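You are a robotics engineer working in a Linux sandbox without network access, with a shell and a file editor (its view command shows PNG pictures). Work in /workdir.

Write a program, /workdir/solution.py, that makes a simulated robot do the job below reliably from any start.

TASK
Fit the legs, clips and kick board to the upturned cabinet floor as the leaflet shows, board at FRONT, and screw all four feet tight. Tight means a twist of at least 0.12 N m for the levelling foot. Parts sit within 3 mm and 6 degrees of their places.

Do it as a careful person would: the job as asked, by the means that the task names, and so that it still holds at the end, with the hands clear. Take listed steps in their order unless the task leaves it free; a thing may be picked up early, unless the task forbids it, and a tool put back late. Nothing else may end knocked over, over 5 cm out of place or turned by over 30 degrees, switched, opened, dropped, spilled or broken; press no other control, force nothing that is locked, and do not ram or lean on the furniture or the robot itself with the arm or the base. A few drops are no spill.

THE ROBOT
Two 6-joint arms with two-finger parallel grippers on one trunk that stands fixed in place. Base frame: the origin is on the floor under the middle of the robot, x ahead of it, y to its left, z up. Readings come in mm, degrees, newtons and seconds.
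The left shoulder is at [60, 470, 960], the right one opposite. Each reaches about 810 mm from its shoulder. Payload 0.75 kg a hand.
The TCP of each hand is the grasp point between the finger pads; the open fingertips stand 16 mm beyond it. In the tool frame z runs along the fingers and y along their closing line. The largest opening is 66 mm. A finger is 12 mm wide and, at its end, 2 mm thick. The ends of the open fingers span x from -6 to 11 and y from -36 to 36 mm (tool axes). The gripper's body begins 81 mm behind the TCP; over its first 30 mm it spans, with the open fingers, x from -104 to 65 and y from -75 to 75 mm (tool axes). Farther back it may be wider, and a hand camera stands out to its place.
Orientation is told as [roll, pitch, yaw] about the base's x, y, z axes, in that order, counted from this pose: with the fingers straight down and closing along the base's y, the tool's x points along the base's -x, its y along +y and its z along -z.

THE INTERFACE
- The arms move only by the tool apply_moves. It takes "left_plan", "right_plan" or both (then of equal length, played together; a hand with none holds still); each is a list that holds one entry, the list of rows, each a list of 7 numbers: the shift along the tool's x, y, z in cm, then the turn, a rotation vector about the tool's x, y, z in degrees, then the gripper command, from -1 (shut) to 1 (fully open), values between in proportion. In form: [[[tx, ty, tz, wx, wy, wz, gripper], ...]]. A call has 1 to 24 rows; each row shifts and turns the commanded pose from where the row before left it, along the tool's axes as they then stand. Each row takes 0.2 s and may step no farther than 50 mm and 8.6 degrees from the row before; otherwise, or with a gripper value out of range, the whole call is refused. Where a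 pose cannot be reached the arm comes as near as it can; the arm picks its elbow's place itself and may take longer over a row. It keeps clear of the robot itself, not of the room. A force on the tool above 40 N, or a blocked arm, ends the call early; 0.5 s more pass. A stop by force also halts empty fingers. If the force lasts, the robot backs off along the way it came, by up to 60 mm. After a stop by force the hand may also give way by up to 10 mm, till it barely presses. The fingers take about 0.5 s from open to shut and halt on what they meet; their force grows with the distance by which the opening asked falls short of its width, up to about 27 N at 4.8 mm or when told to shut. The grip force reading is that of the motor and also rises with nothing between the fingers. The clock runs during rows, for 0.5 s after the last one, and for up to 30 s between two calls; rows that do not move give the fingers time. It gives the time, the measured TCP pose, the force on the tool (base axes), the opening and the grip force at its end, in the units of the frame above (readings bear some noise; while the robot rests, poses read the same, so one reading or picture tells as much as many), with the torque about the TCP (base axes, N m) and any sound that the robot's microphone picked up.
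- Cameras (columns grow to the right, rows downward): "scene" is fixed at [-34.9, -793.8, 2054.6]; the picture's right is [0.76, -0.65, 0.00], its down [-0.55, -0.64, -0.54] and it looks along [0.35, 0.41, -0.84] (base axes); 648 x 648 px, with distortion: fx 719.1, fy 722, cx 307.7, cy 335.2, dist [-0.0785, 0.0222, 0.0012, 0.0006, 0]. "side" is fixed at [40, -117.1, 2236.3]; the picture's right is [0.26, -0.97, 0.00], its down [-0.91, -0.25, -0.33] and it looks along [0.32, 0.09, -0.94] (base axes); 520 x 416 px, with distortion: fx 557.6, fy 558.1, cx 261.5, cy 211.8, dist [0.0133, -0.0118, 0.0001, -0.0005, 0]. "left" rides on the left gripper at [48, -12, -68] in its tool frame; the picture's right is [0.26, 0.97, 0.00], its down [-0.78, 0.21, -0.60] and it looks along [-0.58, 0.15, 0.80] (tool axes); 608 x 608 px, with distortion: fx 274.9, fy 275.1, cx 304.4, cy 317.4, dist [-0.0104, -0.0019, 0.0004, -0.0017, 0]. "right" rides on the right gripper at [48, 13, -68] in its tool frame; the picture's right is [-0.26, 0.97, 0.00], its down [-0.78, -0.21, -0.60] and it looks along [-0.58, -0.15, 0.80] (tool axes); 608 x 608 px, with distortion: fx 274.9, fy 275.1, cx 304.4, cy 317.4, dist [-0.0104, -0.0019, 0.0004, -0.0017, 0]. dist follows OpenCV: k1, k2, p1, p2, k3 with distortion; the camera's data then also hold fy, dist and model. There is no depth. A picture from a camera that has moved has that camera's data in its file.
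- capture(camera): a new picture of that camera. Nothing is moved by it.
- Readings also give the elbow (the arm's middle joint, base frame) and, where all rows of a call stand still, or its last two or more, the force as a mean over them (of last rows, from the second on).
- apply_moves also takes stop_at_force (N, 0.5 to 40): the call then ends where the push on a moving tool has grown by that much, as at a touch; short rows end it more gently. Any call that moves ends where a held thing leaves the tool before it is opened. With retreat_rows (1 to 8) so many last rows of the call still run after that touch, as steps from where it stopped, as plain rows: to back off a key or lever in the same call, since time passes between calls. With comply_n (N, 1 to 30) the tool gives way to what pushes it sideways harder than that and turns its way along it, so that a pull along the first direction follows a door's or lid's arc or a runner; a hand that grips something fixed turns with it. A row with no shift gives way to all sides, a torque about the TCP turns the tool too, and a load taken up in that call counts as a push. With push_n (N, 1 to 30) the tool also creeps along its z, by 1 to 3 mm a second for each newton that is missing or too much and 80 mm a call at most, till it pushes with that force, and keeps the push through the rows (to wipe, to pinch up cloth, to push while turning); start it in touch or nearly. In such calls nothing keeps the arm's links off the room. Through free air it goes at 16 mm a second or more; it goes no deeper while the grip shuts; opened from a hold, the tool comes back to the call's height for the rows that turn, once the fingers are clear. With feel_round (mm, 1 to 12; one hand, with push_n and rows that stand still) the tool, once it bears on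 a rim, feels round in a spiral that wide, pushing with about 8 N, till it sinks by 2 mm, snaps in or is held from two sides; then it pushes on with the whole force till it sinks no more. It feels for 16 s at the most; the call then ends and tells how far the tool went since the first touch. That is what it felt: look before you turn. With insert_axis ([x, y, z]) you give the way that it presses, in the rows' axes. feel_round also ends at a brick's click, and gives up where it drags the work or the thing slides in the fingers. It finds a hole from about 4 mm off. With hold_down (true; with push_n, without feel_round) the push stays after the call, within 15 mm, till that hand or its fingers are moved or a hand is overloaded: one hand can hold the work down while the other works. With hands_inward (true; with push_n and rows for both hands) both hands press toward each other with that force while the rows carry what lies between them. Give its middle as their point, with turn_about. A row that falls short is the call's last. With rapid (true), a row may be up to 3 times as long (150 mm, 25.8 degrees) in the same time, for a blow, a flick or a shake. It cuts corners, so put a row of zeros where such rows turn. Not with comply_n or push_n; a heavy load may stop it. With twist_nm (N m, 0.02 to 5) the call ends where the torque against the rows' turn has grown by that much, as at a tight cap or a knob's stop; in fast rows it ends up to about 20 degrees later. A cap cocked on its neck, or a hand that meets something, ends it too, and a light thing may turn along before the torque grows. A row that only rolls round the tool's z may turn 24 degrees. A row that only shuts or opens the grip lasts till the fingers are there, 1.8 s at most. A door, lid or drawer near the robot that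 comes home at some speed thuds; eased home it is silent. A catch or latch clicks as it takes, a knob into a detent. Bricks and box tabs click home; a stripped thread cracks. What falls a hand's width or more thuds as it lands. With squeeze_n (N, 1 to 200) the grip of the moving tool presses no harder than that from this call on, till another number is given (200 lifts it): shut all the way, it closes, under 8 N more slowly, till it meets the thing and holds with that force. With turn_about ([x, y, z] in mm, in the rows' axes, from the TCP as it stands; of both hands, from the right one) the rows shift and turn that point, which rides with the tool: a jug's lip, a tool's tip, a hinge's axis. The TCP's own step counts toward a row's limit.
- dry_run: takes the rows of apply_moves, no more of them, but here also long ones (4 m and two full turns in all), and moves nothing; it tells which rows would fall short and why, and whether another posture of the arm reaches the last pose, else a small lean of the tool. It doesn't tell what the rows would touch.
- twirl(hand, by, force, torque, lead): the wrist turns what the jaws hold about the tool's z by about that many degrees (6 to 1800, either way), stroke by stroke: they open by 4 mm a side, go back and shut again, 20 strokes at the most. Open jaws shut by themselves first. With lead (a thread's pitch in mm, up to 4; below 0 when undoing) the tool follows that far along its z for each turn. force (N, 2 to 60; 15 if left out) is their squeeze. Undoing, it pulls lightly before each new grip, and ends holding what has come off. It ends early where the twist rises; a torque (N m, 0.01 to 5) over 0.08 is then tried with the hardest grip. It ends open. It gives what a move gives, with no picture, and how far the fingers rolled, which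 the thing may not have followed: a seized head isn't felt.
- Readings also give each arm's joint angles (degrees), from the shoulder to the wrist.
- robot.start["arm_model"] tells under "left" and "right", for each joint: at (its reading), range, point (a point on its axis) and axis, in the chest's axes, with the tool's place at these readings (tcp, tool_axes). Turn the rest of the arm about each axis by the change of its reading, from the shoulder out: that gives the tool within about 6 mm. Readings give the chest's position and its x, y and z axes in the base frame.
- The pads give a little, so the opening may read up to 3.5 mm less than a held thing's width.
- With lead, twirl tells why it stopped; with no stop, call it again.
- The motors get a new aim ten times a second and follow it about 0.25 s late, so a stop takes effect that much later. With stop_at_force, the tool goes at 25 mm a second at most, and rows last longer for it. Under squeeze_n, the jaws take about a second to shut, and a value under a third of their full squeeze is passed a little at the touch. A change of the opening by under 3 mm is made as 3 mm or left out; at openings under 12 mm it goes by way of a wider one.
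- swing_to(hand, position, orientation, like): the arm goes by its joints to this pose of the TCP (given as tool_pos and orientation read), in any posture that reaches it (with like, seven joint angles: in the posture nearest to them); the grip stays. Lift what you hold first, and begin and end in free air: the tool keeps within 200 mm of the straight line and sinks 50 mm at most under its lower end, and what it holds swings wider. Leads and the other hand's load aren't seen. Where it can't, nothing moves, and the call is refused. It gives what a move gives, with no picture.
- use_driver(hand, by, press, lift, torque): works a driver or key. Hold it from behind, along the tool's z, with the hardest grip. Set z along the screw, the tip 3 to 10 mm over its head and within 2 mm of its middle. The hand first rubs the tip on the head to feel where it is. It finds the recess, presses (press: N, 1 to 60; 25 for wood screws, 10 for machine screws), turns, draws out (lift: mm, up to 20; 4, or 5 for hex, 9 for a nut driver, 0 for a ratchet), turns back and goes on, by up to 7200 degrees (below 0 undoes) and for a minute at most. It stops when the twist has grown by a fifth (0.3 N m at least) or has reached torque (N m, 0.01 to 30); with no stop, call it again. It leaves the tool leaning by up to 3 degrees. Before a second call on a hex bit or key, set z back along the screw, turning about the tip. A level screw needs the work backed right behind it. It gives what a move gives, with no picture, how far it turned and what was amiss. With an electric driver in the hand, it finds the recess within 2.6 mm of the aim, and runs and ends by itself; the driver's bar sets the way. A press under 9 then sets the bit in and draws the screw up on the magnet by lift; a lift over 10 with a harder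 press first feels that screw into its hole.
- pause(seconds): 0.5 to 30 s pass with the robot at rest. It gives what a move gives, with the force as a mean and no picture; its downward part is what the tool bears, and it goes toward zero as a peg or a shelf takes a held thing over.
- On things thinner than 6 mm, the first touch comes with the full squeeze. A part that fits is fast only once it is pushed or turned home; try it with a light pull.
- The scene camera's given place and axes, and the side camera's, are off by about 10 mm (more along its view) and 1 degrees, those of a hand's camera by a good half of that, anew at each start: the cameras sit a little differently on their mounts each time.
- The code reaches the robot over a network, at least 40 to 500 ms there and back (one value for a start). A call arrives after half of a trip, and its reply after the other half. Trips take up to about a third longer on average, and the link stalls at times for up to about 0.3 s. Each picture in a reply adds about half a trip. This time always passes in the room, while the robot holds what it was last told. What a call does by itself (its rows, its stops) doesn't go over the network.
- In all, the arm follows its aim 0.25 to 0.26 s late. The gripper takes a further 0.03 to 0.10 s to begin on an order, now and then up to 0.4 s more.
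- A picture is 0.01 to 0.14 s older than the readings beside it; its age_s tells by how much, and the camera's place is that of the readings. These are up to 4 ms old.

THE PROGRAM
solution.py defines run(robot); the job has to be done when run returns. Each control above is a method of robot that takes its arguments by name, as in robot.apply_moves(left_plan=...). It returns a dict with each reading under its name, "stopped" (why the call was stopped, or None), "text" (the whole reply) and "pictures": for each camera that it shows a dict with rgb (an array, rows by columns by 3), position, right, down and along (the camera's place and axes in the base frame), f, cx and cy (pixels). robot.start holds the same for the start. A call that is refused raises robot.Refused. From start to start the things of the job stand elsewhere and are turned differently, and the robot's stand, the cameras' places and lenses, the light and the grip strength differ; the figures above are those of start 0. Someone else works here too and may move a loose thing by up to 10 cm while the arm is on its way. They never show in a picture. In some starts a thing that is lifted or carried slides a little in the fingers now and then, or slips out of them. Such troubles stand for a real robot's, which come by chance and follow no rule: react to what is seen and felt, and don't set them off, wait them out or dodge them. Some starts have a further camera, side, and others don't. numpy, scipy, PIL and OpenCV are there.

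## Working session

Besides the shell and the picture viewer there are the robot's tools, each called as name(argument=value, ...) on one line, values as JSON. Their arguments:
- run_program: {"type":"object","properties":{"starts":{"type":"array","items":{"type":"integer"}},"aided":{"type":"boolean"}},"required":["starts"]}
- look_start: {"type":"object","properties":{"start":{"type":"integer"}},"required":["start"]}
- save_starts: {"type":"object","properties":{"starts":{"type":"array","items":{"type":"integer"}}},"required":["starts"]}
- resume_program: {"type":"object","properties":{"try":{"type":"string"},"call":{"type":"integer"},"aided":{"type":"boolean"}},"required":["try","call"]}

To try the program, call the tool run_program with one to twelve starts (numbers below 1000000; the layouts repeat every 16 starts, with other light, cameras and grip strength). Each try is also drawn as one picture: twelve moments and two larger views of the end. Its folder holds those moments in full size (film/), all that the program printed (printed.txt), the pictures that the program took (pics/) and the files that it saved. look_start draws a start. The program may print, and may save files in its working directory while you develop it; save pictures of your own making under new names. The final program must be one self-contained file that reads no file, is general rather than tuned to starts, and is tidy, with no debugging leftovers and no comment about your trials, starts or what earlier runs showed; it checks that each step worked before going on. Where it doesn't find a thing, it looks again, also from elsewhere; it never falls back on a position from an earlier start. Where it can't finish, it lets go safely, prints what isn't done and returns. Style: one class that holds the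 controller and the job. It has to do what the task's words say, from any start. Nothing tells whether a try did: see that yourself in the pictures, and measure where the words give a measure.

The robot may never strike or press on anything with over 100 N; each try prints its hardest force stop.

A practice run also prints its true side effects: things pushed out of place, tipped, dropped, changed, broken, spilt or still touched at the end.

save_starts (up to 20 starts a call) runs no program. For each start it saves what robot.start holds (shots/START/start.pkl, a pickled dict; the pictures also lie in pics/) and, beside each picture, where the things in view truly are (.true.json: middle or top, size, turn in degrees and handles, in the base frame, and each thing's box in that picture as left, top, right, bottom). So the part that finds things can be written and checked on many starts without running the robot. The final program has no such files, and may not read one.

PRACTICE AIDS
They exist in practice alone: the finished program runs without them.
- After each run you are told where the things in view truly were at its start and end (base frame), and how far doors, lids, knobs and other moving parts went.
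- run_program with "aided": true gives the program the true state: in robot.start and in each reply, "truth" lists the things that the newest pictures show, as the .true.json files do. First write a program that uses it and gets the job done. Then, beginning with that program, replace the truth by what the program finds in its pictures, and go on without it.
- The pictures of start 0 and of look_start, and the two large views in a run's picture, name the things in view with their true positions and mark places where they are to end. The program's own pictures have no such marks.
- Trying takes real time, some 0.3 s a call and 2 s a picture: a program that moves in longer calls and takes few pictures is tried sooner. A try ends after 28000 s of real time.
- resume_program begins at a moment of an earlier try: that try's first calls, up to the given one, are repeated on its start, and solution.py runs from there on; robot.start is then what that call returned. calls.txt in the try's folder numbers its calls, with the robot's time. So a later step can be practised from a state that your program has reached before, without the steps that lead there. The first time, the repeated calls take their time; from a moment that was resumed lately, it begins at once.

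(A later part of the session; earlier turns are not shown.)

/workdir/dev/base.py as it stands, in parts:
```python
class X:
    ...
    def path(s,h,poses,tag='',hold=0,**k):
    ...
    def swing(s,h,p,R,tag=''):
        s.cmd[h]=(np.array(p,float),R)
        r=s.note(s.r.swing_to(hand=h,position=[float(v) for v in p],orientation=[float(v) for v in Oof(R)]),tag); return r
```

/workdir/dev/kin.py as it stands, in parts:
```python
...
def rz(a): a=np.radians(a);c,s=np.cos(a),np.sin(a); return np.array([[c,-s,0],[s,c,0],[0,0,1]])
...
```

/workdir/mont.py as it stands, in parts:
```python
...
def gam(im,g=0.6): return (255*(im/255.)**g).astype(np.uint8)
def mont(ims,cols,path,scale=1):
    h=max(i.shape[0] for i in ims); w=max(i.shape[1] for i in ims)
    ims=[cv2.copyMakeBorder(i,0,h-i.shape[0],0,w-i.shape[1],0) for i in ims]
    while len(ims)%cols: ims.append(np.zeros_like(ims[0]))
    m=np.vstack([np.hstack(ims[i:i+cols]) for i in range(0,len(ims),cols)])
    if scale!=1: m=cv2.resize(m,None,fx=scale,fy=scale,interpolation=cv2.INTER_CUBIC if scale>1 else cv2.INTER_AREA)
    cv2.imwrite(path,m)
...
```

View /workdir/v/a.png

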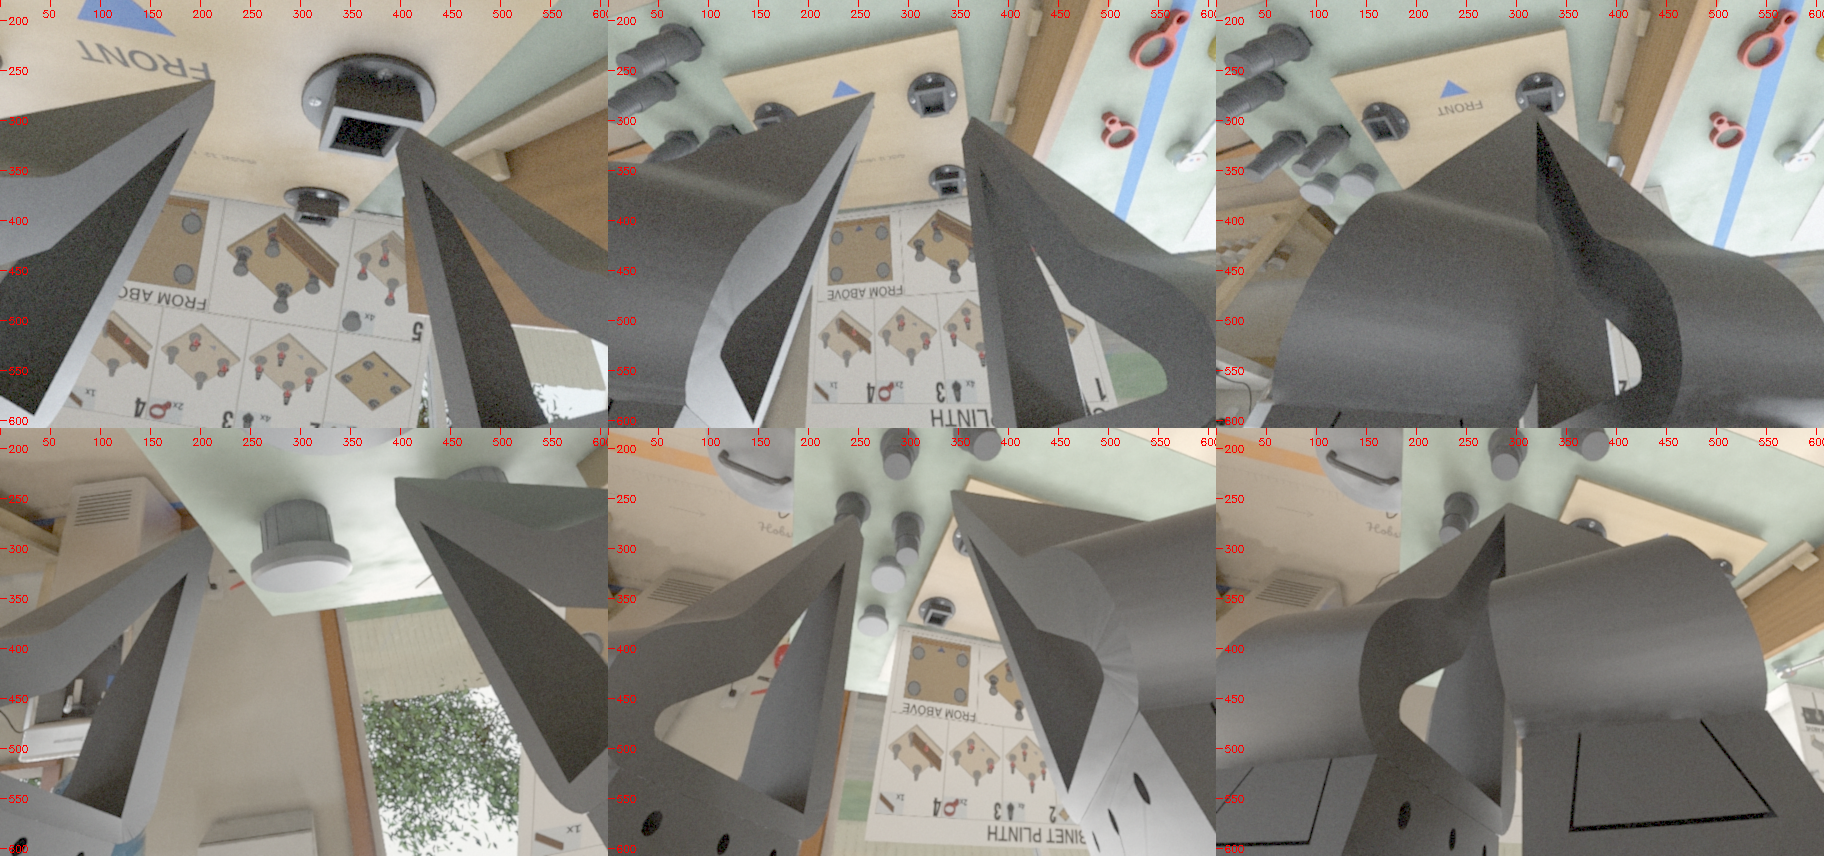

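```bash
cd /workdir; cat > dev/vis0.py <<'E'
import numpy as np, cv2
from types import SimpleNamespace as NS
from scipy.spatial.transform import Rotation as Rot
from scipy.ndimage import map_coordinates
def pose(p=(0,0,0),R=None):
    T=np.eye(4); T[:3,3]=p
    if R is not None: T[:3,:3]=R
    return T
def inv(T): return pose(-T[:3,:3].T@T[:3,3],T[:3,:3].T)
def apply(T,P): return np.asarray(P,float)@T[:3,:3].T+T[:3,3]
def twist(v): return pose(v[:3],Rot.from_rotvec(v[3:],degrees=True).as_matrix())
def untwist(T): return np.r_[T[:3,3],Rot.from_matrix(T[:3,:3]).as_rotvec(degrees=True)]
def unit(v): return v/(np.linalg.norm(v,axis=-1,keepdims=True)+1e-12)
COLOUR=dict(black=(40,40,42),panel=(170,135,90),table=(130,155,130),oak=(130,80,35),grey=(105,105,110),red=(170,50,45),metal=(130,130,130),blue=(50,90,170),other=(140,140,130))
MATS=list(COLOUR)
def contrast(a,b):
    d=np.log(COLOUR[b])-np.log(COLOUR[a]); l=d.mean()
    if a==b: return np.zeros(3)
    if 'black' in (a,b): return np.ones(3)*np.sign(l)/3
    if 'other' in (a,b) and 'red' not in (a,b) and 'oak' not in (a,b): return np.zeros(3)
    return unit(d-l)*1.5+0.1*l
W=np.array([[contrast(a,b) for b in MATS] for a in MATS])
def box(m,x0,x1,y0,y1,z0,z1): return NS(m=MATS.index(m),kind='box',lo=np.array([x0,y0,z0],float),hi=np.array([x1,y1,z1],float))
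def cyl(m,x,y,r,z0,z1,bore=0): return NS(m=MATS.index(m),kind='cyl',c=np.array([x,y],float),r=r,z0=z0,z1=z1,bore=bore)
def decal(m,pts,z): return NS(m=MATS.index(m),kind='decal',pts=np.array(pts,float),z=z)
def hit(s,o,d):
    with np.errstate(divide='ignore',invalid='ignore'):
        if s.kind=='box':
            a,b=(s.lo-o)/d,(s.hi-o)/d
            t0,t1=np.minimum(a,b).max(1),np.maximum(a,b).min(1)
            return np.where((t0<t1)&(t0>0),t0,np.inf)
        if s.kind=='decal':
            t=(s.z-o[2])/d[:,2]; p=o[:2]+t[:,None]*d[:,:2]; ok=t>0
            for a,b in zip(s.pts,np.roll(s.pts,-1,0)): ok&=(b[0]-a[0])*(p[:,1]-a[1])-(b[1]-a[1])*(p[:,0]-a[0])>0
            return np.where(ok,t,np.inf)
        e=o[:2]-s.c; A=(d[:,:2]**2).sum(1); B=d[:,:2]@e
        za,zb=(s.z0-o[2])/d[:,2],(s.z1-o[2])/d[:,2]
        w=np.sqrt(B*B-A*(e@e-s.r**2))
        t0=np.maximum((-B-w)/A,np.minimum(za,zb)); t1=np.minimum((-B+w)/A,np.maximum(za,zb))
        if s.bore:
            w=np.sqrt(B*B-A*(e@e-s.bore**2)); t0=np.where(((-B-w)/A<t0)&(t0<(-B+w)/A),(-B+w)/A,t0)
        return np.where((t0<t1)&(t0>0),t0,np.inf)
def outline(s,eye):
    P=[];D=[]
    def line(a,b):
        a,b=np.array(a,float),np.array(b,float); L=np.linalg.norm(b-a); n=int(np.clip(L/2.13,1,24+L/12.3))
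        P.append(a+(b-a)*((np.arange(n)+.5)/n)[:,None]); D.append(np.tile((b-a)/L,(n,1)))
    if s.kind=='box':
        for k in range(3):
            i,j=(k+1)%3,(k+2)%3
            for u in (s.lo,s.hi):
                for v in (s.lo,s.hi):
                    a=s.lo.copy(); a[i]=u[i]; a[j]=v[j]; b=a.copy(); b[k]=s.hi[k]; line(a,b)
    elif s.kind=='decal':
        for a,b in zip(s.pts,np.roll(s.pts,-1,0)): line([*a,s.z],[*b,s.z])
    else:
        for r in (s.r,s.bore)[:1+bool(s.bore)]:
            a=np.linspace(0,2*np.pi,int(10+2.013*r),endpoint=False)
            for z in (s.z0,s.z1):
                P.append(np.c_[s.c[0]+r*np.cos(a),s.c[1]+r*np.sin(a),z+0*a]); D.append(np.c_[-np.sin(a),np.cos(a),0*a])
        e=eye[:2]-s.c; w=np.arccos(min(1,s.r/(np.linalg.norm(e)+1e-9)))
        for a in np.arctan2(e[1],e[0])+np.array([w,-w]):
            x,y=s.c+s.r*np.array([np.cos(a),np.sin(a)]); line([x,y,s.z0],[x,y,s.z1])
    return np.vstack(P),np.vstack(D)
def view(pic):
    rgb=pic['rgb'].astype(np.float32)
    R=np.array([pic['right'],pic['down'],pic['along']]).T; u,_,vt=np.linalg.svd(R)
    return NS(rgb=pic['rgb'],img=cv2.GaussianBlur(rgb,(0,0),0.7),f=np.array([pic['f'],pic.get('fy',pic['f'])]),c=np.array([pic['cx'],pic['cy']]),dist=np.array(pic.get('dist',np.zeros(5)),float),told=pose(pic['position'],u@vt),mask=np.zeros(rgb.shape[:2],np.uint8))
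def project(v,P):
    z=np.maximum(P[...,2],1e-3); x=np.clip(P[...,0]/z,-2,2); y=np.clip(P[...,1]/z,-2,2); k1,k2,p1,p2,k3=v.dist; r=x*x+y*y; q=np.minimum(r,3); g=1+q*(k1+q*(k2+q*k3))
    return np.stack([x*g+2*p1*x*y+p2*(r+2*x*x),y*g+p1*(r+2*y*y)+2*p2*x*y],-1)*v.f+v.c
def rays(v,uv):
    uv=np.asarray(uv,float); P=np.concatenate([(uv-v.c)/v.f,np.ones(uv.shape[:-1]+(1,))],-1)
    for _ in range(4): P[...,:2]+=(uv-project(v,P))/v.f
    return P
def cast(scene,d):
    """scene: list of (solids, pose in the camera's frame)"""
    t=np.full(len(d),np.inf); m=np.full(len(d),MATS.index('other')); k=np.full(len(d),-1)
    for i,(solids,T) in enumerate(scene):
        o=inv(T)[:3,3]; e=d@T[:3,:3]
        for s in solids:
            h=hit(s,o,e); b=h<t; t[b]=h[b]; m[b]=s.m; k[b]=i
    return t,m,k
def free(v,uv,pad=3):
    H,Wd=v.mask.shape; u=np.round(uv).astype(int)
    return (u[...,0]>=pad)&(u[...,0]<Wd-pad)&(u[...,1]>=pad)&(u[...,1]<H-pad)&(v.mask[np.clip(u[...,1],0,H-1),np.clip(u[...,0],0,Wd-1)]==0)
def all_edges(solids,T):
    eye=inv(T)[:3,3]; O=[outline(s,eye) for s in solids]
    return np.vstack([o[0] for o in O]),np.vstack([o[1] for o in O]),np.concatenate([np.full(len(o[0]),s.m) for o,s in zip(O,solids)])
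def contour(v,scene,i):
    solids,T=scene[i]; P,D,M=all_edges(solids,T); C=apply(T,P)
    uv=project(v,C); t=unit(project(v,apply(T,P+0.1*D))-uv); n=np.c_[-t[:,1],t[:,0]]
    idx=np.flatnonzero((C[:,2]>15)&free(v,uv)); uv,n,C,M=uv[idx],n[idx],C[idx],M[idx]
    S=[cast(scene,rays(v,uv+s*n)) for s in (-0.05,0.05,-1.5,1.5)]
    own=[(s[2]==i)&(s[1]==M)&(np.abs(s[0]-C[:,2])<3) for s in S[:2]]
    ok=(own[0]|own[1])&(np.minimum(S[0][0],S[1][0])>C[:,2]-3)&(S[0][1]==S[2][1])&(S[1][1]==S[3][1])
    w=W[S[0][1],S[1][1]]; ok&=np.abs(w).sum(1)>0
    return NS(idx=idx[ok],P=P[idx[ok]],uv=uv[ok],n=n[ok],w=w[ok])
def sample(img,uv):
    sh=uv.shape[:-1]; q=uv.reshape(-1,2).astype(np.float32); n=len(q); q=np.resize(q,(-(-n//1024),1024,2))
    out=cv2.remap(img,q,None,cv2.INTER_LINEAR,borderMode=cv2.BORDER_REPLICATE)
    return out.reshape(-1,*img.shape[2:])[:n].reshape(*sh,*img.shape[2:])
def seek(v,c,reach):
    s=np.arange(-reach-1,reach+1.01,0.5); t=c.n[:,::-1]*[1,-1]
    U=c.uv[:,None]+s[None,:,None]*c.n[:,None]
    I=sum(sample(v.img,U+k*t[:,None]) for k in (-1.2,0,1.2))/3
    g=(I[:,3:]-I[:,:-3])/(0.5*(I[:,3:]+I[:,:-3])*0.5+0.5*I.mean(1,keepdims=True)+10); s=(s[3:]+s[:-3])/2
    g=np.einsum('nsk,nk->ns',g,c.w)*free(v,c.uv[:,None]+s[None,:,None]*c.n[:,None],1)
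    k=1+np.argmax((g*np.exp(-0.5*(s/(1.2*reach))**2))[:,1:-1],1); r=np.arange(len(k)); a,b,d=g[r,k-1],g[r,k],g[r,k+1]
    peak=(b>=a)&(b>=d)&(b>0.03)
    return s[k]+0.5*np.clip(0.5*(a-d)/np.minimum(a-2*b+d,-1e-6),-.5,.5),np.where(peak,b,0)
E
cat > dev/geo1.py <<'E'
import sys; sys.path[:0]=['dev','.']
from vis0 import *
from kin import *
from mont import *
G=dict(sxf=-65.,sxr=95.,sy=105.,rb=29.,hb=21.,so=18.,st=38.,pt=18.,tx0=-100.,tx1=-75.,ty=15.,
 sp=13.,sh=16.,rf=22.,hf=20.,rl=15.,hl=62.,rt=12.,
 fr=26.,fz=26.,fs=18.,
 cr=20.,cb=16.,ce=-35.,er=8.,eb=4.,nw=5.,
 bt=15.,bx=105.,pw=12.,pz0=45.,pz1=65.,aw=9.,az0=38.,az1=44.,ay=15.,py=10.,pr=3.,pb=24.,bo=0.)
def models(g):
    g=NS(**g); M={}
    M['panel']=[box('panel',-130,130,-145,145,0,g.pt),decal('blue',[(g.tx0,0),(g.tx1,-g.ty),(g.tx1,g.ty)],g.pt+.2)]
    for x in (g.sxf,g.sxr):
        for y in (g.sy,-g.sy): M['panel']+=[cyl('black',x,y,g.rb,g.pt,g.hb),box('black',x-g.so,x+g.so,y-g.so,y+g.so,g.hb,g.st)]
    M['leg']=[box('black',-g.sp,g.sp,-g.sp,g.sp,0,g.sh),cyl('black',0,0,g.rf,g.sh,g.hf),cyl('black',0,0,g.rl,g.hf,g.hl),cyl('black',0,0,g.rt,g.hl,86)]
    M['foot']=[cyl('grey',0,0,g.fs,0,g.fz),cyl('grey',0,0,g.fr,g.fz,34.5),cyl('grey',0,0,g.fr-1.5,34.5,36)]
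    M['clip']=[cyl('red',0,0,g.cr,0,14,g.cb),cyl('red',g.ce,0,g.er,0,14,g.eb),box('red',g.ce+g.er-1,-g.cr+2,-g.nw,g.nw,0,14)]
    M['board']=[box('oak',-g.bt,0,-145,145,0,92)]
    for y in (g.bx,-g.bx): M['board']+=[box('metal',0,1.5,y-g.pw,y+g.pw,g.pz0,g.pz1),box('metal',0,g.ay,y-g.aw,y+g.aw,g.az0,g.az1),cyl('metal',g.py,y,g.pr,g.pb,g.az0)]
    M['table']=[box('table',-1000,1000,-1000,1000,-10,0)]
    return M
def objects(things):
    O=[('table',pose([500,0,750]))]
    for t in things:
        k={'cabinet floor panel':'panel','cabinet leg':'leg','levelling foot':'foot','kick board clip':'clip','oak kick board':'board'}.get(t['name'])
        if not k: continue
        T=pose([*t['centre'][:2],t['foot_top_z'][0]],rz(t['yaw']+90))
        if k=='clip': T=T@pose([11.5,0,0])
        O.append((k,T))
    return O
def draw(v,cs,sc=2,g=0.6):
    im=cv2.resize(gam(v.rgb[:,:,::-1].copy(),g),None,fx=sc,fy=sc,interpolation=cv2.INTER_CUBIC)
    for c in cs:
        for u in c.uv: cv2.circle(im,tuple(np.round(((u+.5)*sc-.5)*8).astype(int)),7,(255,0,255),-1,cv2.LINE_AA,3)
    return im
def rough_mask(v,h):
    pts={'left':[[(220,255),(220,290),(45,608),(0,608),(0,290)],[(398,302),(390,335),(430,608),(608,608),(608,420)]],'right':[[(200,274),(218,300),(150,608),(0,608),(0,365)],[(390,225),(390,265),(550,570),(608,608),(608,230)]]}[h]
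    for p in pts: cv2.fillPoly(v.mask,[np.array(p)],1)
    v.mask=cv2.dilate(v.mask,np.ones((5,5)))
if __name__=='__main__':
    import json
    P=pickle.load(open('geo.pkl','rb')); O=objects(json.load(open('shots/0/pics/000_scene.true.json'))['things']); M=models(G); ims=[]
    for i in (0,8,11,26,29,36):
        (h,p),=P[i]['pics'].items(); v=view(p); rough_mask(v,h)
        sc=[(M[k],inv(v.told)@T) for k,T in O]
        t=time.time(); cs=[contour(v,sc,j) for j in range(1,len(sc))]; print(time.time()-t)
        ims.append(draw(v,cs,1))
    mont(ims,3,'v/a.png',0.9)
E
python3 dev/geo1.py
```

```text
0.15735697746276855
0.07973742485046387
0.07795858383178711
0.10956668853759766
0.11320042610168457
0.0757288932800293
```

View /workdir/v/a.png

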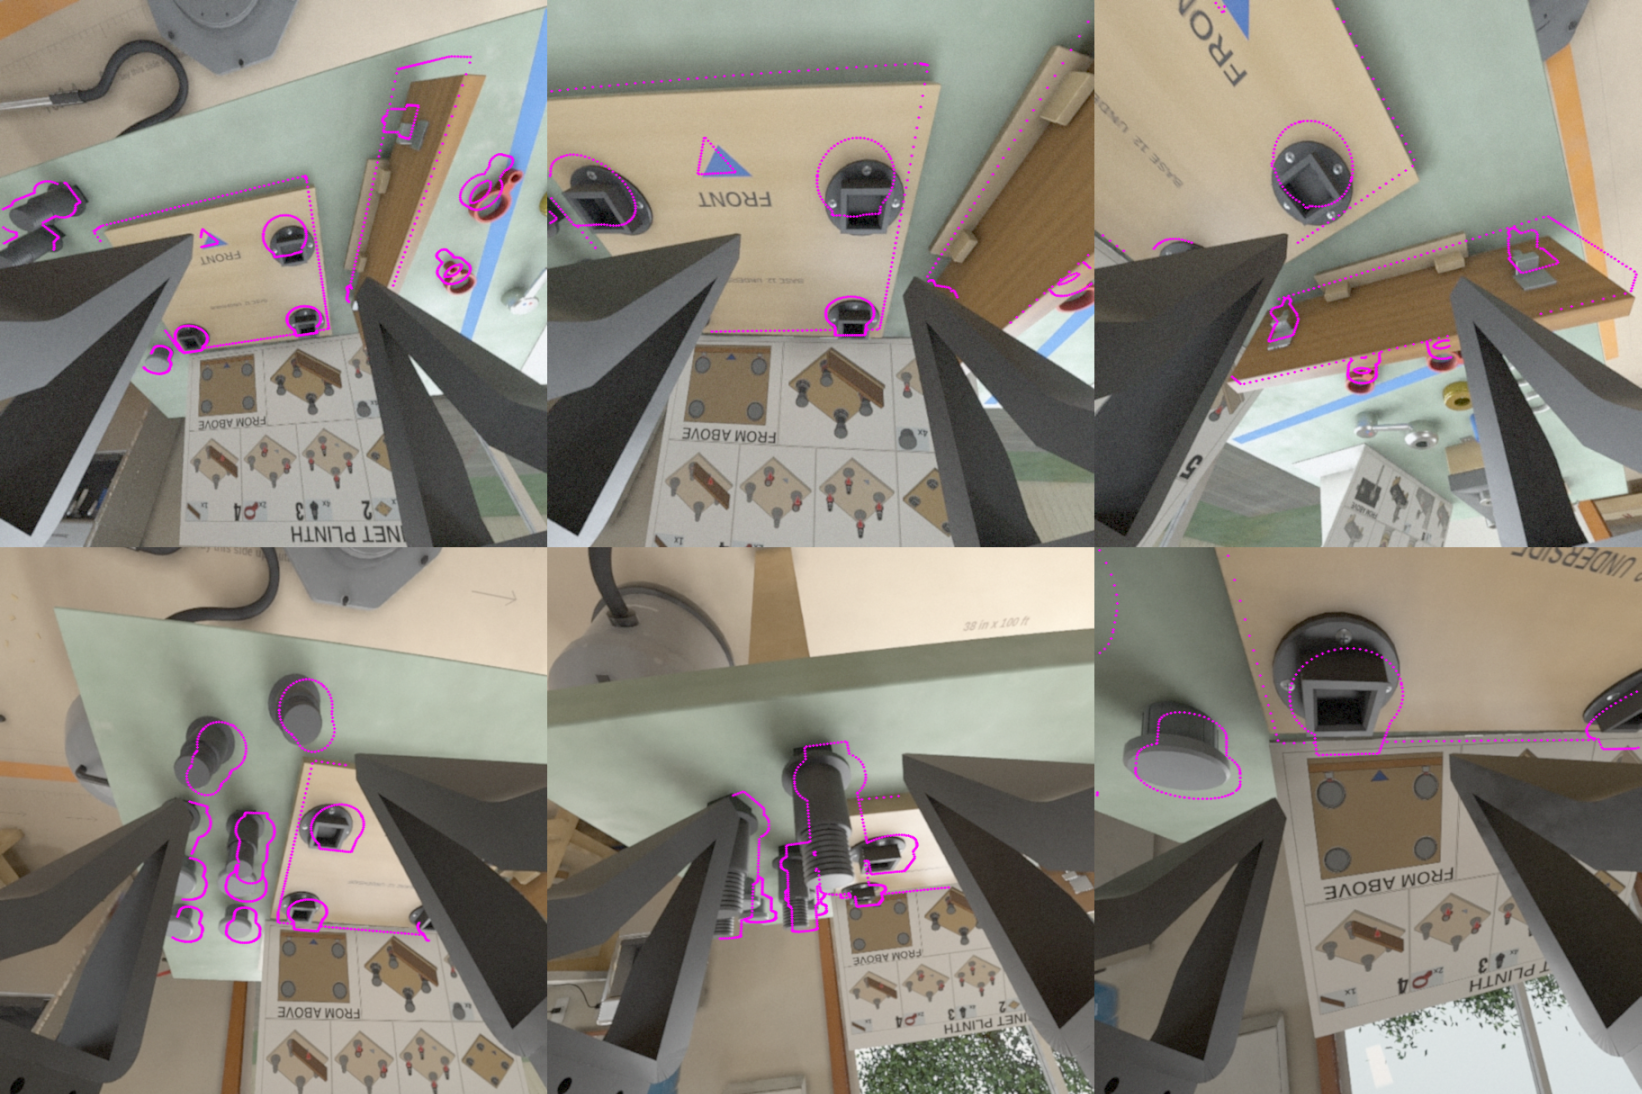

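```bash
cd /workdir; cat > dev/geo2.py <<'E'
import sys; sys.path[:0]=['dev','.']
from geo1 import *
import json
np.set_printoptions(precision=2,suppress=True,linewidth=200)
def coarse(v,O,M,C):
    sc=[(M[k],inv(C)@T) for k,T in O]
    cs=[contour(v,sc,j) for j in range(1,len(sc))]
    Pw=np.vstack([apply(T,c.P) for (k,T),c in zip(O[1:],cs)]); n=np.vstack([c.n for c in cs]); w=np.vstack([c.w for c in cs])
    st=max(1,len(Pw)//400); Pw,n,w=Pw[::st],n[::st],w[::st]
    L=np.log(cv2.GaussianBlur(v.img,(0,0),2.5)+10); gx=cv2.Sobel(L,cv2.CV_32F,1,0)/8; gy=cv2.Sobel(L,cv2.CV_32F,0,1)/8
    best=np.zeros(6); rng=np.random.default_rng(0); sg=np.array([8,8,8,1.5,1.5,1.5]); mu=best
    Pc=apply(inv(C),Pw)
    for it in range(8):
        X=mu+rng.normal(size=(600,6))*sg; X[0]=best
        R=Rot.from_rotvec(X[:,3:],degrees=True).as_matrix()
        U=project(v,np.einsum('kji,knj->kni',R,Pc[None]-X[:,None,:3]))
        g=((sample(gx,U)*n[:,:1]+sample(gy,U)*n[:,1:])*w).sum(-1)
        s=(np.tanh(g/0.04)*free(v,U)).sum(1); o=np.argsort(-s)[:25]; best=X[o[0]]; mu=X[o].mean(0); sg=0.5*sg+0.5*X[o].std(0)
    return C@twist(best)
def assoc(v,O,M,C,reach):
    sc=[(M[k],inv(C)@T) for k,T in O]; out=[]
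    for j in range(1,len(sc)):
        c=contour(v,sc,j)
        if len(c.P)<8: continue
        c.d,c.s=seek(v,c,reach); c.j=j; c.t=c.uv+c.d[:,None]*c.n; out.append(c)
    return out
def res(v,c,T,C,P=None): return ((project(v,apply(inv(C)@T,c.P if P is None else P))-c.t)*c.n).sum(1)
def bundle(V,O,G,free_g,reach,it=3,free_o=True):
    for _ in range(it):
        M=models(G); Mg={k:models({**G,k:G[k]+1e-3}) for k in free_g}
        N=6*len(V)+3*len(O)+len(free_g); H=np.zeros((N,N)); b=np.zeros(N); rs=[]
        for i,v in enumerate(V):
            v.cs=assoc(v,O[:]if not v.skip else [o if j not in v.skip else ('none',o[1]) for j,o in enumerate(O)],{**M,'none':[box('other',0,.1,0,.1,-5,-4.9)]},v.C,reach)
            for c in v.cs:
                k,T=O[c.j]; r=res(v,c,T,v.C); J=np.zeros((len(r),N)); c.r=r
                for a in range(6):
                    e=np.zeros(6); e[a]=1e-3; J[:,6*i+a]=(res(v,c,T,v.C@twist(e))-r)/1e-3
                    if a in (0,1,5) and k!='panel' and free_o: J[:,6*len(V)+3*c.j+min(a,2)]=(res(v,c,T@twist(e),v.C)-r)/1e-3
                for a,gk in enumerate(free_g):
                    if KIND[gk]!=k: continue
                    Pg=all_edges(Mg[gk][k],inv(v.C)@T)[0]
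                    J[:,6*len(V)+3*len(O)+a]=np.clip((res(v,c,T,v.C,Pg[c.idx])-r)/1e-3,-20,20)
                w=(c.s>0)*np.minimum(c.s/0.15,1)/(1+(r/(0.25*reach))**2)
                H+=J.T@(J*w[:,None]); b+=J.T@(w*r); rs+=list(r[c.s>0])
        dx=-np.linalg.solve(H+0.3*np.eye(N),b)
        for i,v in enumerate(V): v.C=v.C@twist(dx[6*i:6*i+6])
        for j in range(len(O)):
            d=dx[6*len(V)+3*j:][:3]; O[j]=(O[j][0],O[j][1]@twist([d[0],d[1],0,0,0,d[2]]))
        for a,gk in enumerate(free_g): G[gk]+=dx[6*len(V)+3*len(O)+a]
    print(reach,'med',np.median(np.abs(rs)).round(3),len(rs))
KIND={}
for k,names in dict(panel='sxf sxr sy rb hb so st pt tx0 tx1 ty',leg='sp sh rf hf rl hl rt',foot='fr fz fs',clip='cr cb ce er eb nw',board='bt bx pw pz0 pz1 aw az0 az1 ay py pr pb').items():
    for n in names.split(): KIND[n]=k
if __name__=='__main__':
    P=pickle.load(open('geo.pkl','rb')); O=objects(json.load(open('shots/0/pics/000_scene.true.json'))['things']); M=models(G); V=[]
    for i in range(len(P)):
        if i in (1,2,24,25,34): continue
        (h,p),=P[i]['pics'].items(); v=view(p); rough_mask(v,h); v.i=i; v.h=h; v.read=P[i]['read']; v.skip=[2] if i>=31 else []
        v.C=coarse(v,O,M,v.told); V.append(v)
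    bundle(V,O,G,[],10,3,False)
    for r in (8,6,4,3,2): bundle(V,O,G,[k for k in KIND if k!='st'],r,3)
    print({k:round(x,2) for k,x in G.items()})
    for k,T in O: print(k,untwist(T))
    for v in V:
        E=v.C@inv(v.told); print(v.i,v.h,v.C[:3,3]-v.told[:3,3],untwist(E)[3:],untwist(inv(v.told)@v.C),np.median(np.abs(np.concatenate([c.r for c in v.cs]))).round(2))
    pickle.dump((V,O,G),open('ba.pkl','wb'))
    mont([draw(v,v.cs,1) for v in V if v.i in (0,7,8,11,16,21,29,33,36)],3,'v/a.png',0.8)
E
time python3 dev/geo2.py
```

```text
10 med 1.046 15634
8 med 0.566 15708
6 med 0.39 15515
4 med 0.298 14666
3 med 0.247 13858
2 med 0.208 12599
{'sxf': np.float64(-58.04), 'sxr': np.float64(88.02), 'sy': np.float64(105.1), 'rb': np.float64(30.83), 'hb': np.float64(20.79), 'so': np.float64(13.54), 'st': 38.0, 'pt': np.float64(18.27), 'tx0': np.float64(-99.95), 'tx1': np.float64(-78.29), 'ty': np.float64(19.73), 'sp': np.float64(11.36), 'sh': np.float64(16.11), 'rf': np.float64(21.82), 'hf': np.float64(19.81), 'rl': np.float64(15.68), 'hl': np.float64(58.69), 'rt': np.float64(12.45), 'fr': np.float64(25.56), 'fz': np.float64(28.43), 'fs': np.float64(18.3), 'cr': np.float64(20.05), 'cb': np.float64(16.92), 'ce': np.float64(-35.92), 'er': np.float64(7.39), 'eb': np.float64(3.53), 'nw': np.float64(5.84), 'bt': np.float64(15.27), 'bx': np.float64(105.74), 'pw': np.float64(11.27), 'pz0': np.float64(45.65), 'pz1': np.float64(64.54), 'aw': np.float64(7.88), 'az0': np.float64(38.45), 'az1': np.float64(46.74), 'ay': np.float64(13.89), 'py': np.float64(9.88), 'pr': np.float64(2.81), 'pb': np.float64(27.79), 'bo': 0.0}
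table [500.   0. 750.   0.   0.   0.]
panel [559. -24. 750.   0.   0.  -2.]
leg [ 374.27 -182.36  750.      0.      0.     -0.16]
leg [ 413.03 -253.57  750.      0.      0.     19.04]
leg [ 506.06 -219.07  750.      0.      0.      4.8 ]
leg [ 499.08 -291.95  750.      0.      0.    -11.48]
clip [509.25 336.03 750.     0.     0.   -28.31]
clip [628.61 321.11 750.     0.     0.    27.71]
board [ 499.49  193.91  758.     -0.     -0.   -105.44]
foot [ 587.67 -226.19  750.      0.      0.    -20.  ]
foot [ 592.27 -305.41  750.      0.      0.     -5.  ]
foot [ 693.78 -227.98  750.      0.      0.      6.  ]
foot [ 701.44 -319.74  750.      0.      0.      8.  ]
0 left [-5.75 -0.43 -1.51] [-1.69  0.87  1.04] [-1.92 -5.25 -2.06  0.38 -0.85 -1.96] 0.31
3 left [-5.56 -2.54 -1.51] [-1.79  0.77  1.14] [-2.13 -5.51 -2.17  0.89 -0.72 -1.95] 0.28
4 left [-5.41 -3.28 -2.37] [-1.79  0.58  1.26] [-2.78 -5.98 -1.46  0.71 -0.64 -2.06] 0.21
5 left [-5.62 -2.66 -2.56] [-1.84  0.54  1.23] [-2.16 -6.21 -1.39  0.68 -0.71 -2.05] 0.3
6 left [-3.56 -4.48 -2.66] [-2.14  0.91  1.26] [-3.98 -4.56 -1.78  0.93  0.11 -2.47] 0.22
7 left [-1.74 -3.67 -4.02] [-2.46  0.58  0.52] [-2.84 -4.87 -0.98  0.5   0.2  -2.53] 0.26
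8 left [-5.01 -2.44 -2.37] [-1.84  0.83  1.13] [-2.82 -5.11 -1.62  0.63 -0.55 -2.16] 0.26
9 left [ 0.6  -5.51 -0.82] [-1.69  0.14  1.5 ] [-2.09 -4.75 -2.12  1.73  0.49 -1.37] 0.28
10 left [ 0.65 -5.5  -1.04] [-1.8   0.14  1.65] [-2.12 -4.69 -2.3   1.82  0.69 -1.49] 0.28
11 left [-1.38 -4.54 -1.46] [-1.98  0.25  1.3 ] [-1.5  -4.5  -1.48  1.75  0.01 -1.61] 0.3
12 left [-1.51 -4.15 -2.72] [-2.28  0.6   0.9 ] [-2.85 -4.09 -1.43  1.33  0.19 -2.14] 0.27
13 left [-4.22 -0.2  -3.32] [-1.57  0.3   1.29] [-1.28 -5.21  0.38 -0.13 -0.55 -1.98] 0.32
14 left [-4.43  1.66 -4.37] [-1.27  0.26  1.4 ] [-1.92 -6.08  0.9  -0.73 -0.02 -1.77] 0.39
15 left [-2.74 -1.5  -4.46] [-1.78 -0.19  1.7 ] [-0.78 -5.04  1.92  0.27 -0.48 -2.41] 0.41
16 left [-3.33 -0.44 -6.6 ] [-2.16 -1.22  1.65] [ 0.55 -6.6   3.3  -0.67 -0.94 -2.74] 0.67
17 left [-1.69 -2.37 -4.69] [-1.92 -0.26  1.55] [-1.62 -4.97  1.77  0.15 -0.24 -2.46] 0.5
18 left [ -4.8  -10.43   0.65] [-0.04  0.47  3.14] [-8.96 -4.26 -5.83  0.21  2.63 -1.78] 0.91
19 left [-3.61 -2.42 -3.56] [-1.53 -0.21  1.58] [-1.45 -5.4   0.57  0.21 -0.36 -2.17] 0.37
20 left [-3.08 -1.14 -4.16] [-1.73  0.22  1.47] [-1.51 -5.07  0.26 -0.4   0.21 -2.23] 0.48
21 left [-4.03 -3.53 -3.49] [-2.21  0.7   1.39] [-2.89 -5.53 -1.4   0.69  0.02 -2.61] 0.47
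22 left [-4.46 -0.55 -3.01] [-1.87  0.22  1.37] [-0.18 -5.41 -0.16  0.38 -0.71 -2.18] 0.36
23 right [1.6  3.13 4.02] [ 1.36 -0.21  0.67] [ 2.52  4.31 -1.89 -0.58  1.4   0.22] 0.25
26 right [1.32 3.36 3.58] [ 1.41 -0.22  0.57] [ 3.17  3.49 -1.91 -0.36  1.44  0.38] 0.26
27 right [2.13 3.   3.57] [ 1.4  -0.13  0.54] [ 3.08  3.68 -1.8  -0.03  1.45  0.41] 0.23
28 right [0.27 3.4  4.23] [ 1.46 -0.13  0.59] [ 3.4   3.02 -2.97 -0.01  1.45  0.64] 0.28
29 right [-2.09  4.46  4.62] [1.21 0.3  0.57] [ 4.71  2.57 -4.1   0.42  1.04  0.79] 0.34
30 right [-2.99  3.52  4.38] [0.98 0.63 0.6 ] [ 3.34  2.57 -4.78  0.89  0.73  0.61] 0.35
31 right [0.27 3.4  4.38] [ 1.31 -0.3   0.52] [ 3.39  3.49 -2.68 -0.42  1.27  0.53] 0.31
32 right [2.1  0.37 1.84] [ 1.26 -0.68  0.6 ] [ 0.5   2.76 -0.25 -0.59  1.41  0.31] 0.23
33 right [ 2.36 -0.18  1.17] [ 1.22 -0.74  0.71] [-0.    2.61  0.45 -0.65  1.44  0.19] 0.39
35 right [1.93 0.52 3.45] [ 1.28 -0.55  0.72] [ 0.67  3.76 -1.13 -0.45  1.44  0.41] 0.43
36 right [-0.07  2.08  5.02] [ 0.85 -0.6   0.5 ] [ 2.77  4.59 -0.94 -0.64  0.76  0.58] 0.41
37 right [2.27 3.3  3.19] [ 1.31 -0.12  0.62] [ 2.93  3.99 -1.29 -0.26  1.41  0.23] 0.26
real	1m53.526s
user	3m5.751s
sys	0m1.286s
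```

View /workdir/v/a.png

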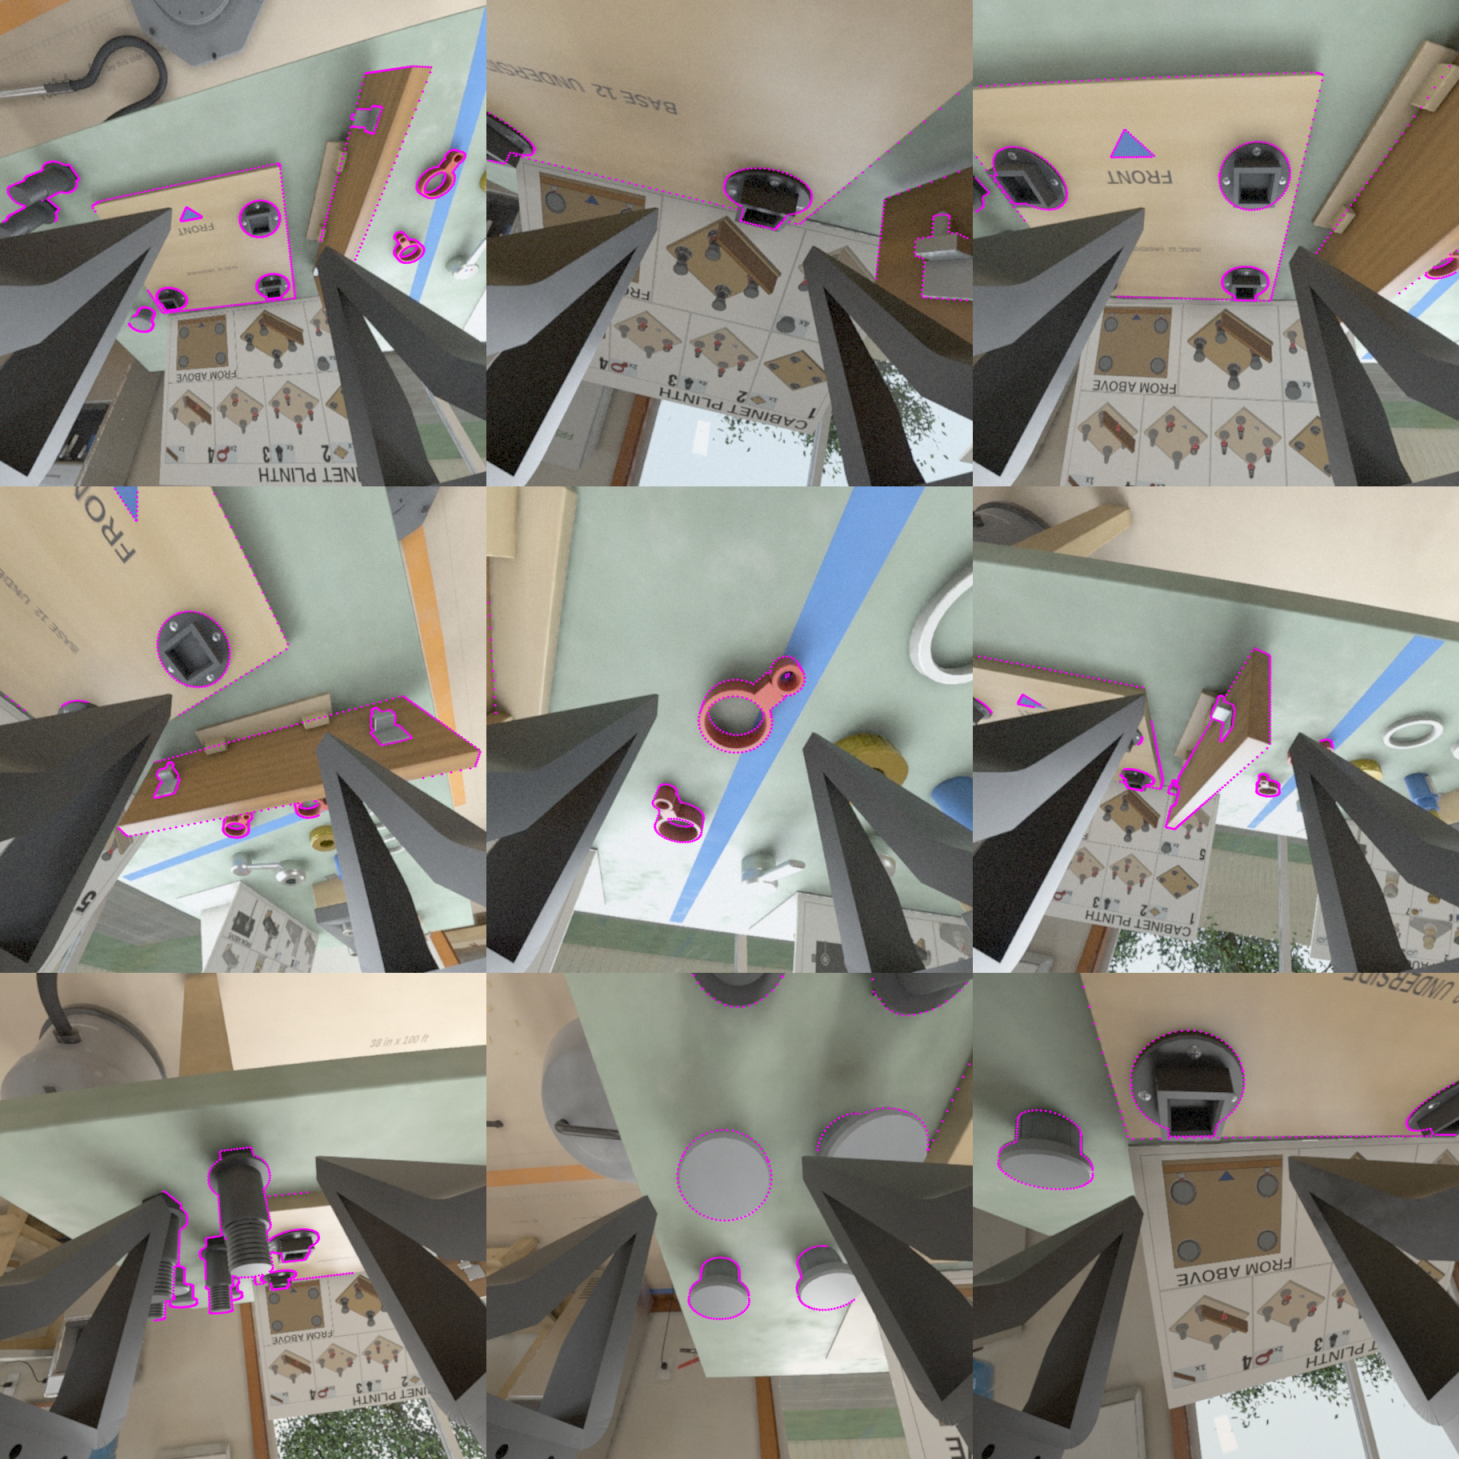

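```bash
cd /workdir; cat > dev/geo3.py <<'E'
import sys; sys.path[:0]=['dev','.']
from geo2 import *
V,O,G=pickle.load(open('ba.pkl','rb')); V={v.i:v for v in V}
def zoom(i,j,solids,c,r,S=400):
    v=V[i]; T=inv(v.C)@O[j][1]; P=all_edges(solids,T)[0]; u=project(v,apply(T,P)); c=project(v,apply(T,c)); k=S/2/r
    A=np.array([[-k,0,S/2+k*c[0]],[0,-k,S/2+k*c[1]]]); im=cv2.warpAffine(gam(v.rgb[:,:,::-1].copy(),.5),A,(S,S),flags=cv2.INTER_CUBIC)
    for q in u@A[:,:2].T+A[:,2]: cv2.circle(im,tuple(np.round(q*8).astype(int)),8,(255,0,255),-1,cv2.LINE_AA,3)
    return im
def back(i,j,uv,z):
    v=V[i]; T=inv(O[j][1])@v.C; d=rays(v,np.array(uv,float))@T[:3,:3].T; return T[:3,3]+d*((z-T[2,3])/d[:,2])[:,None]
sock=lambda x,y:[cyl('black',x,y,31,18,22),box('black',x-17,x+17,y-17,y+17,22,38),box('black',x-13.5,x+13.5,y-13.5,y+13.5,38,38.01)]
leg=[box('black',-12,12,-12,12,0,16),cyl('black',0,0,22,16,20),cyl('black',0,0,16,20,60),cyl('black',0,0,13,60,86)]
clip=[cyl('red',0,0,20,0,14,16.6),cyl('red',-36,0,7.5,0,14,3.5),box('red',-29,-18,-6,6,0,14)]
foot=[cyl('grey',0,0,18.5,0,28),cyl('grey',0,0,26,28,34.5),cyl('grey',0,0,24.5,34.5,36)]
G2=dict(G); br=models(G2)['board']
mont([zoom(5,1,sock(-58,105),[-58,105,28],70),zoom(36,1,sock(88,-105),[88,-105,28],80),zoom(6,1,sock(-58,105),[-58,105,28],80),zoom(30,2,leg,[0,0,45],130),zoom(29,2,leg,[0,0,15],50),zoom(16,6,clip,[-10,0,7],70),zoom(36,11,foot,[0,0,18],70),zoom(7,8,br,[8,-105,44],70)],4,'v/a.png')
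E
python3 dev/geo3.py
```

```text
(no output)
```

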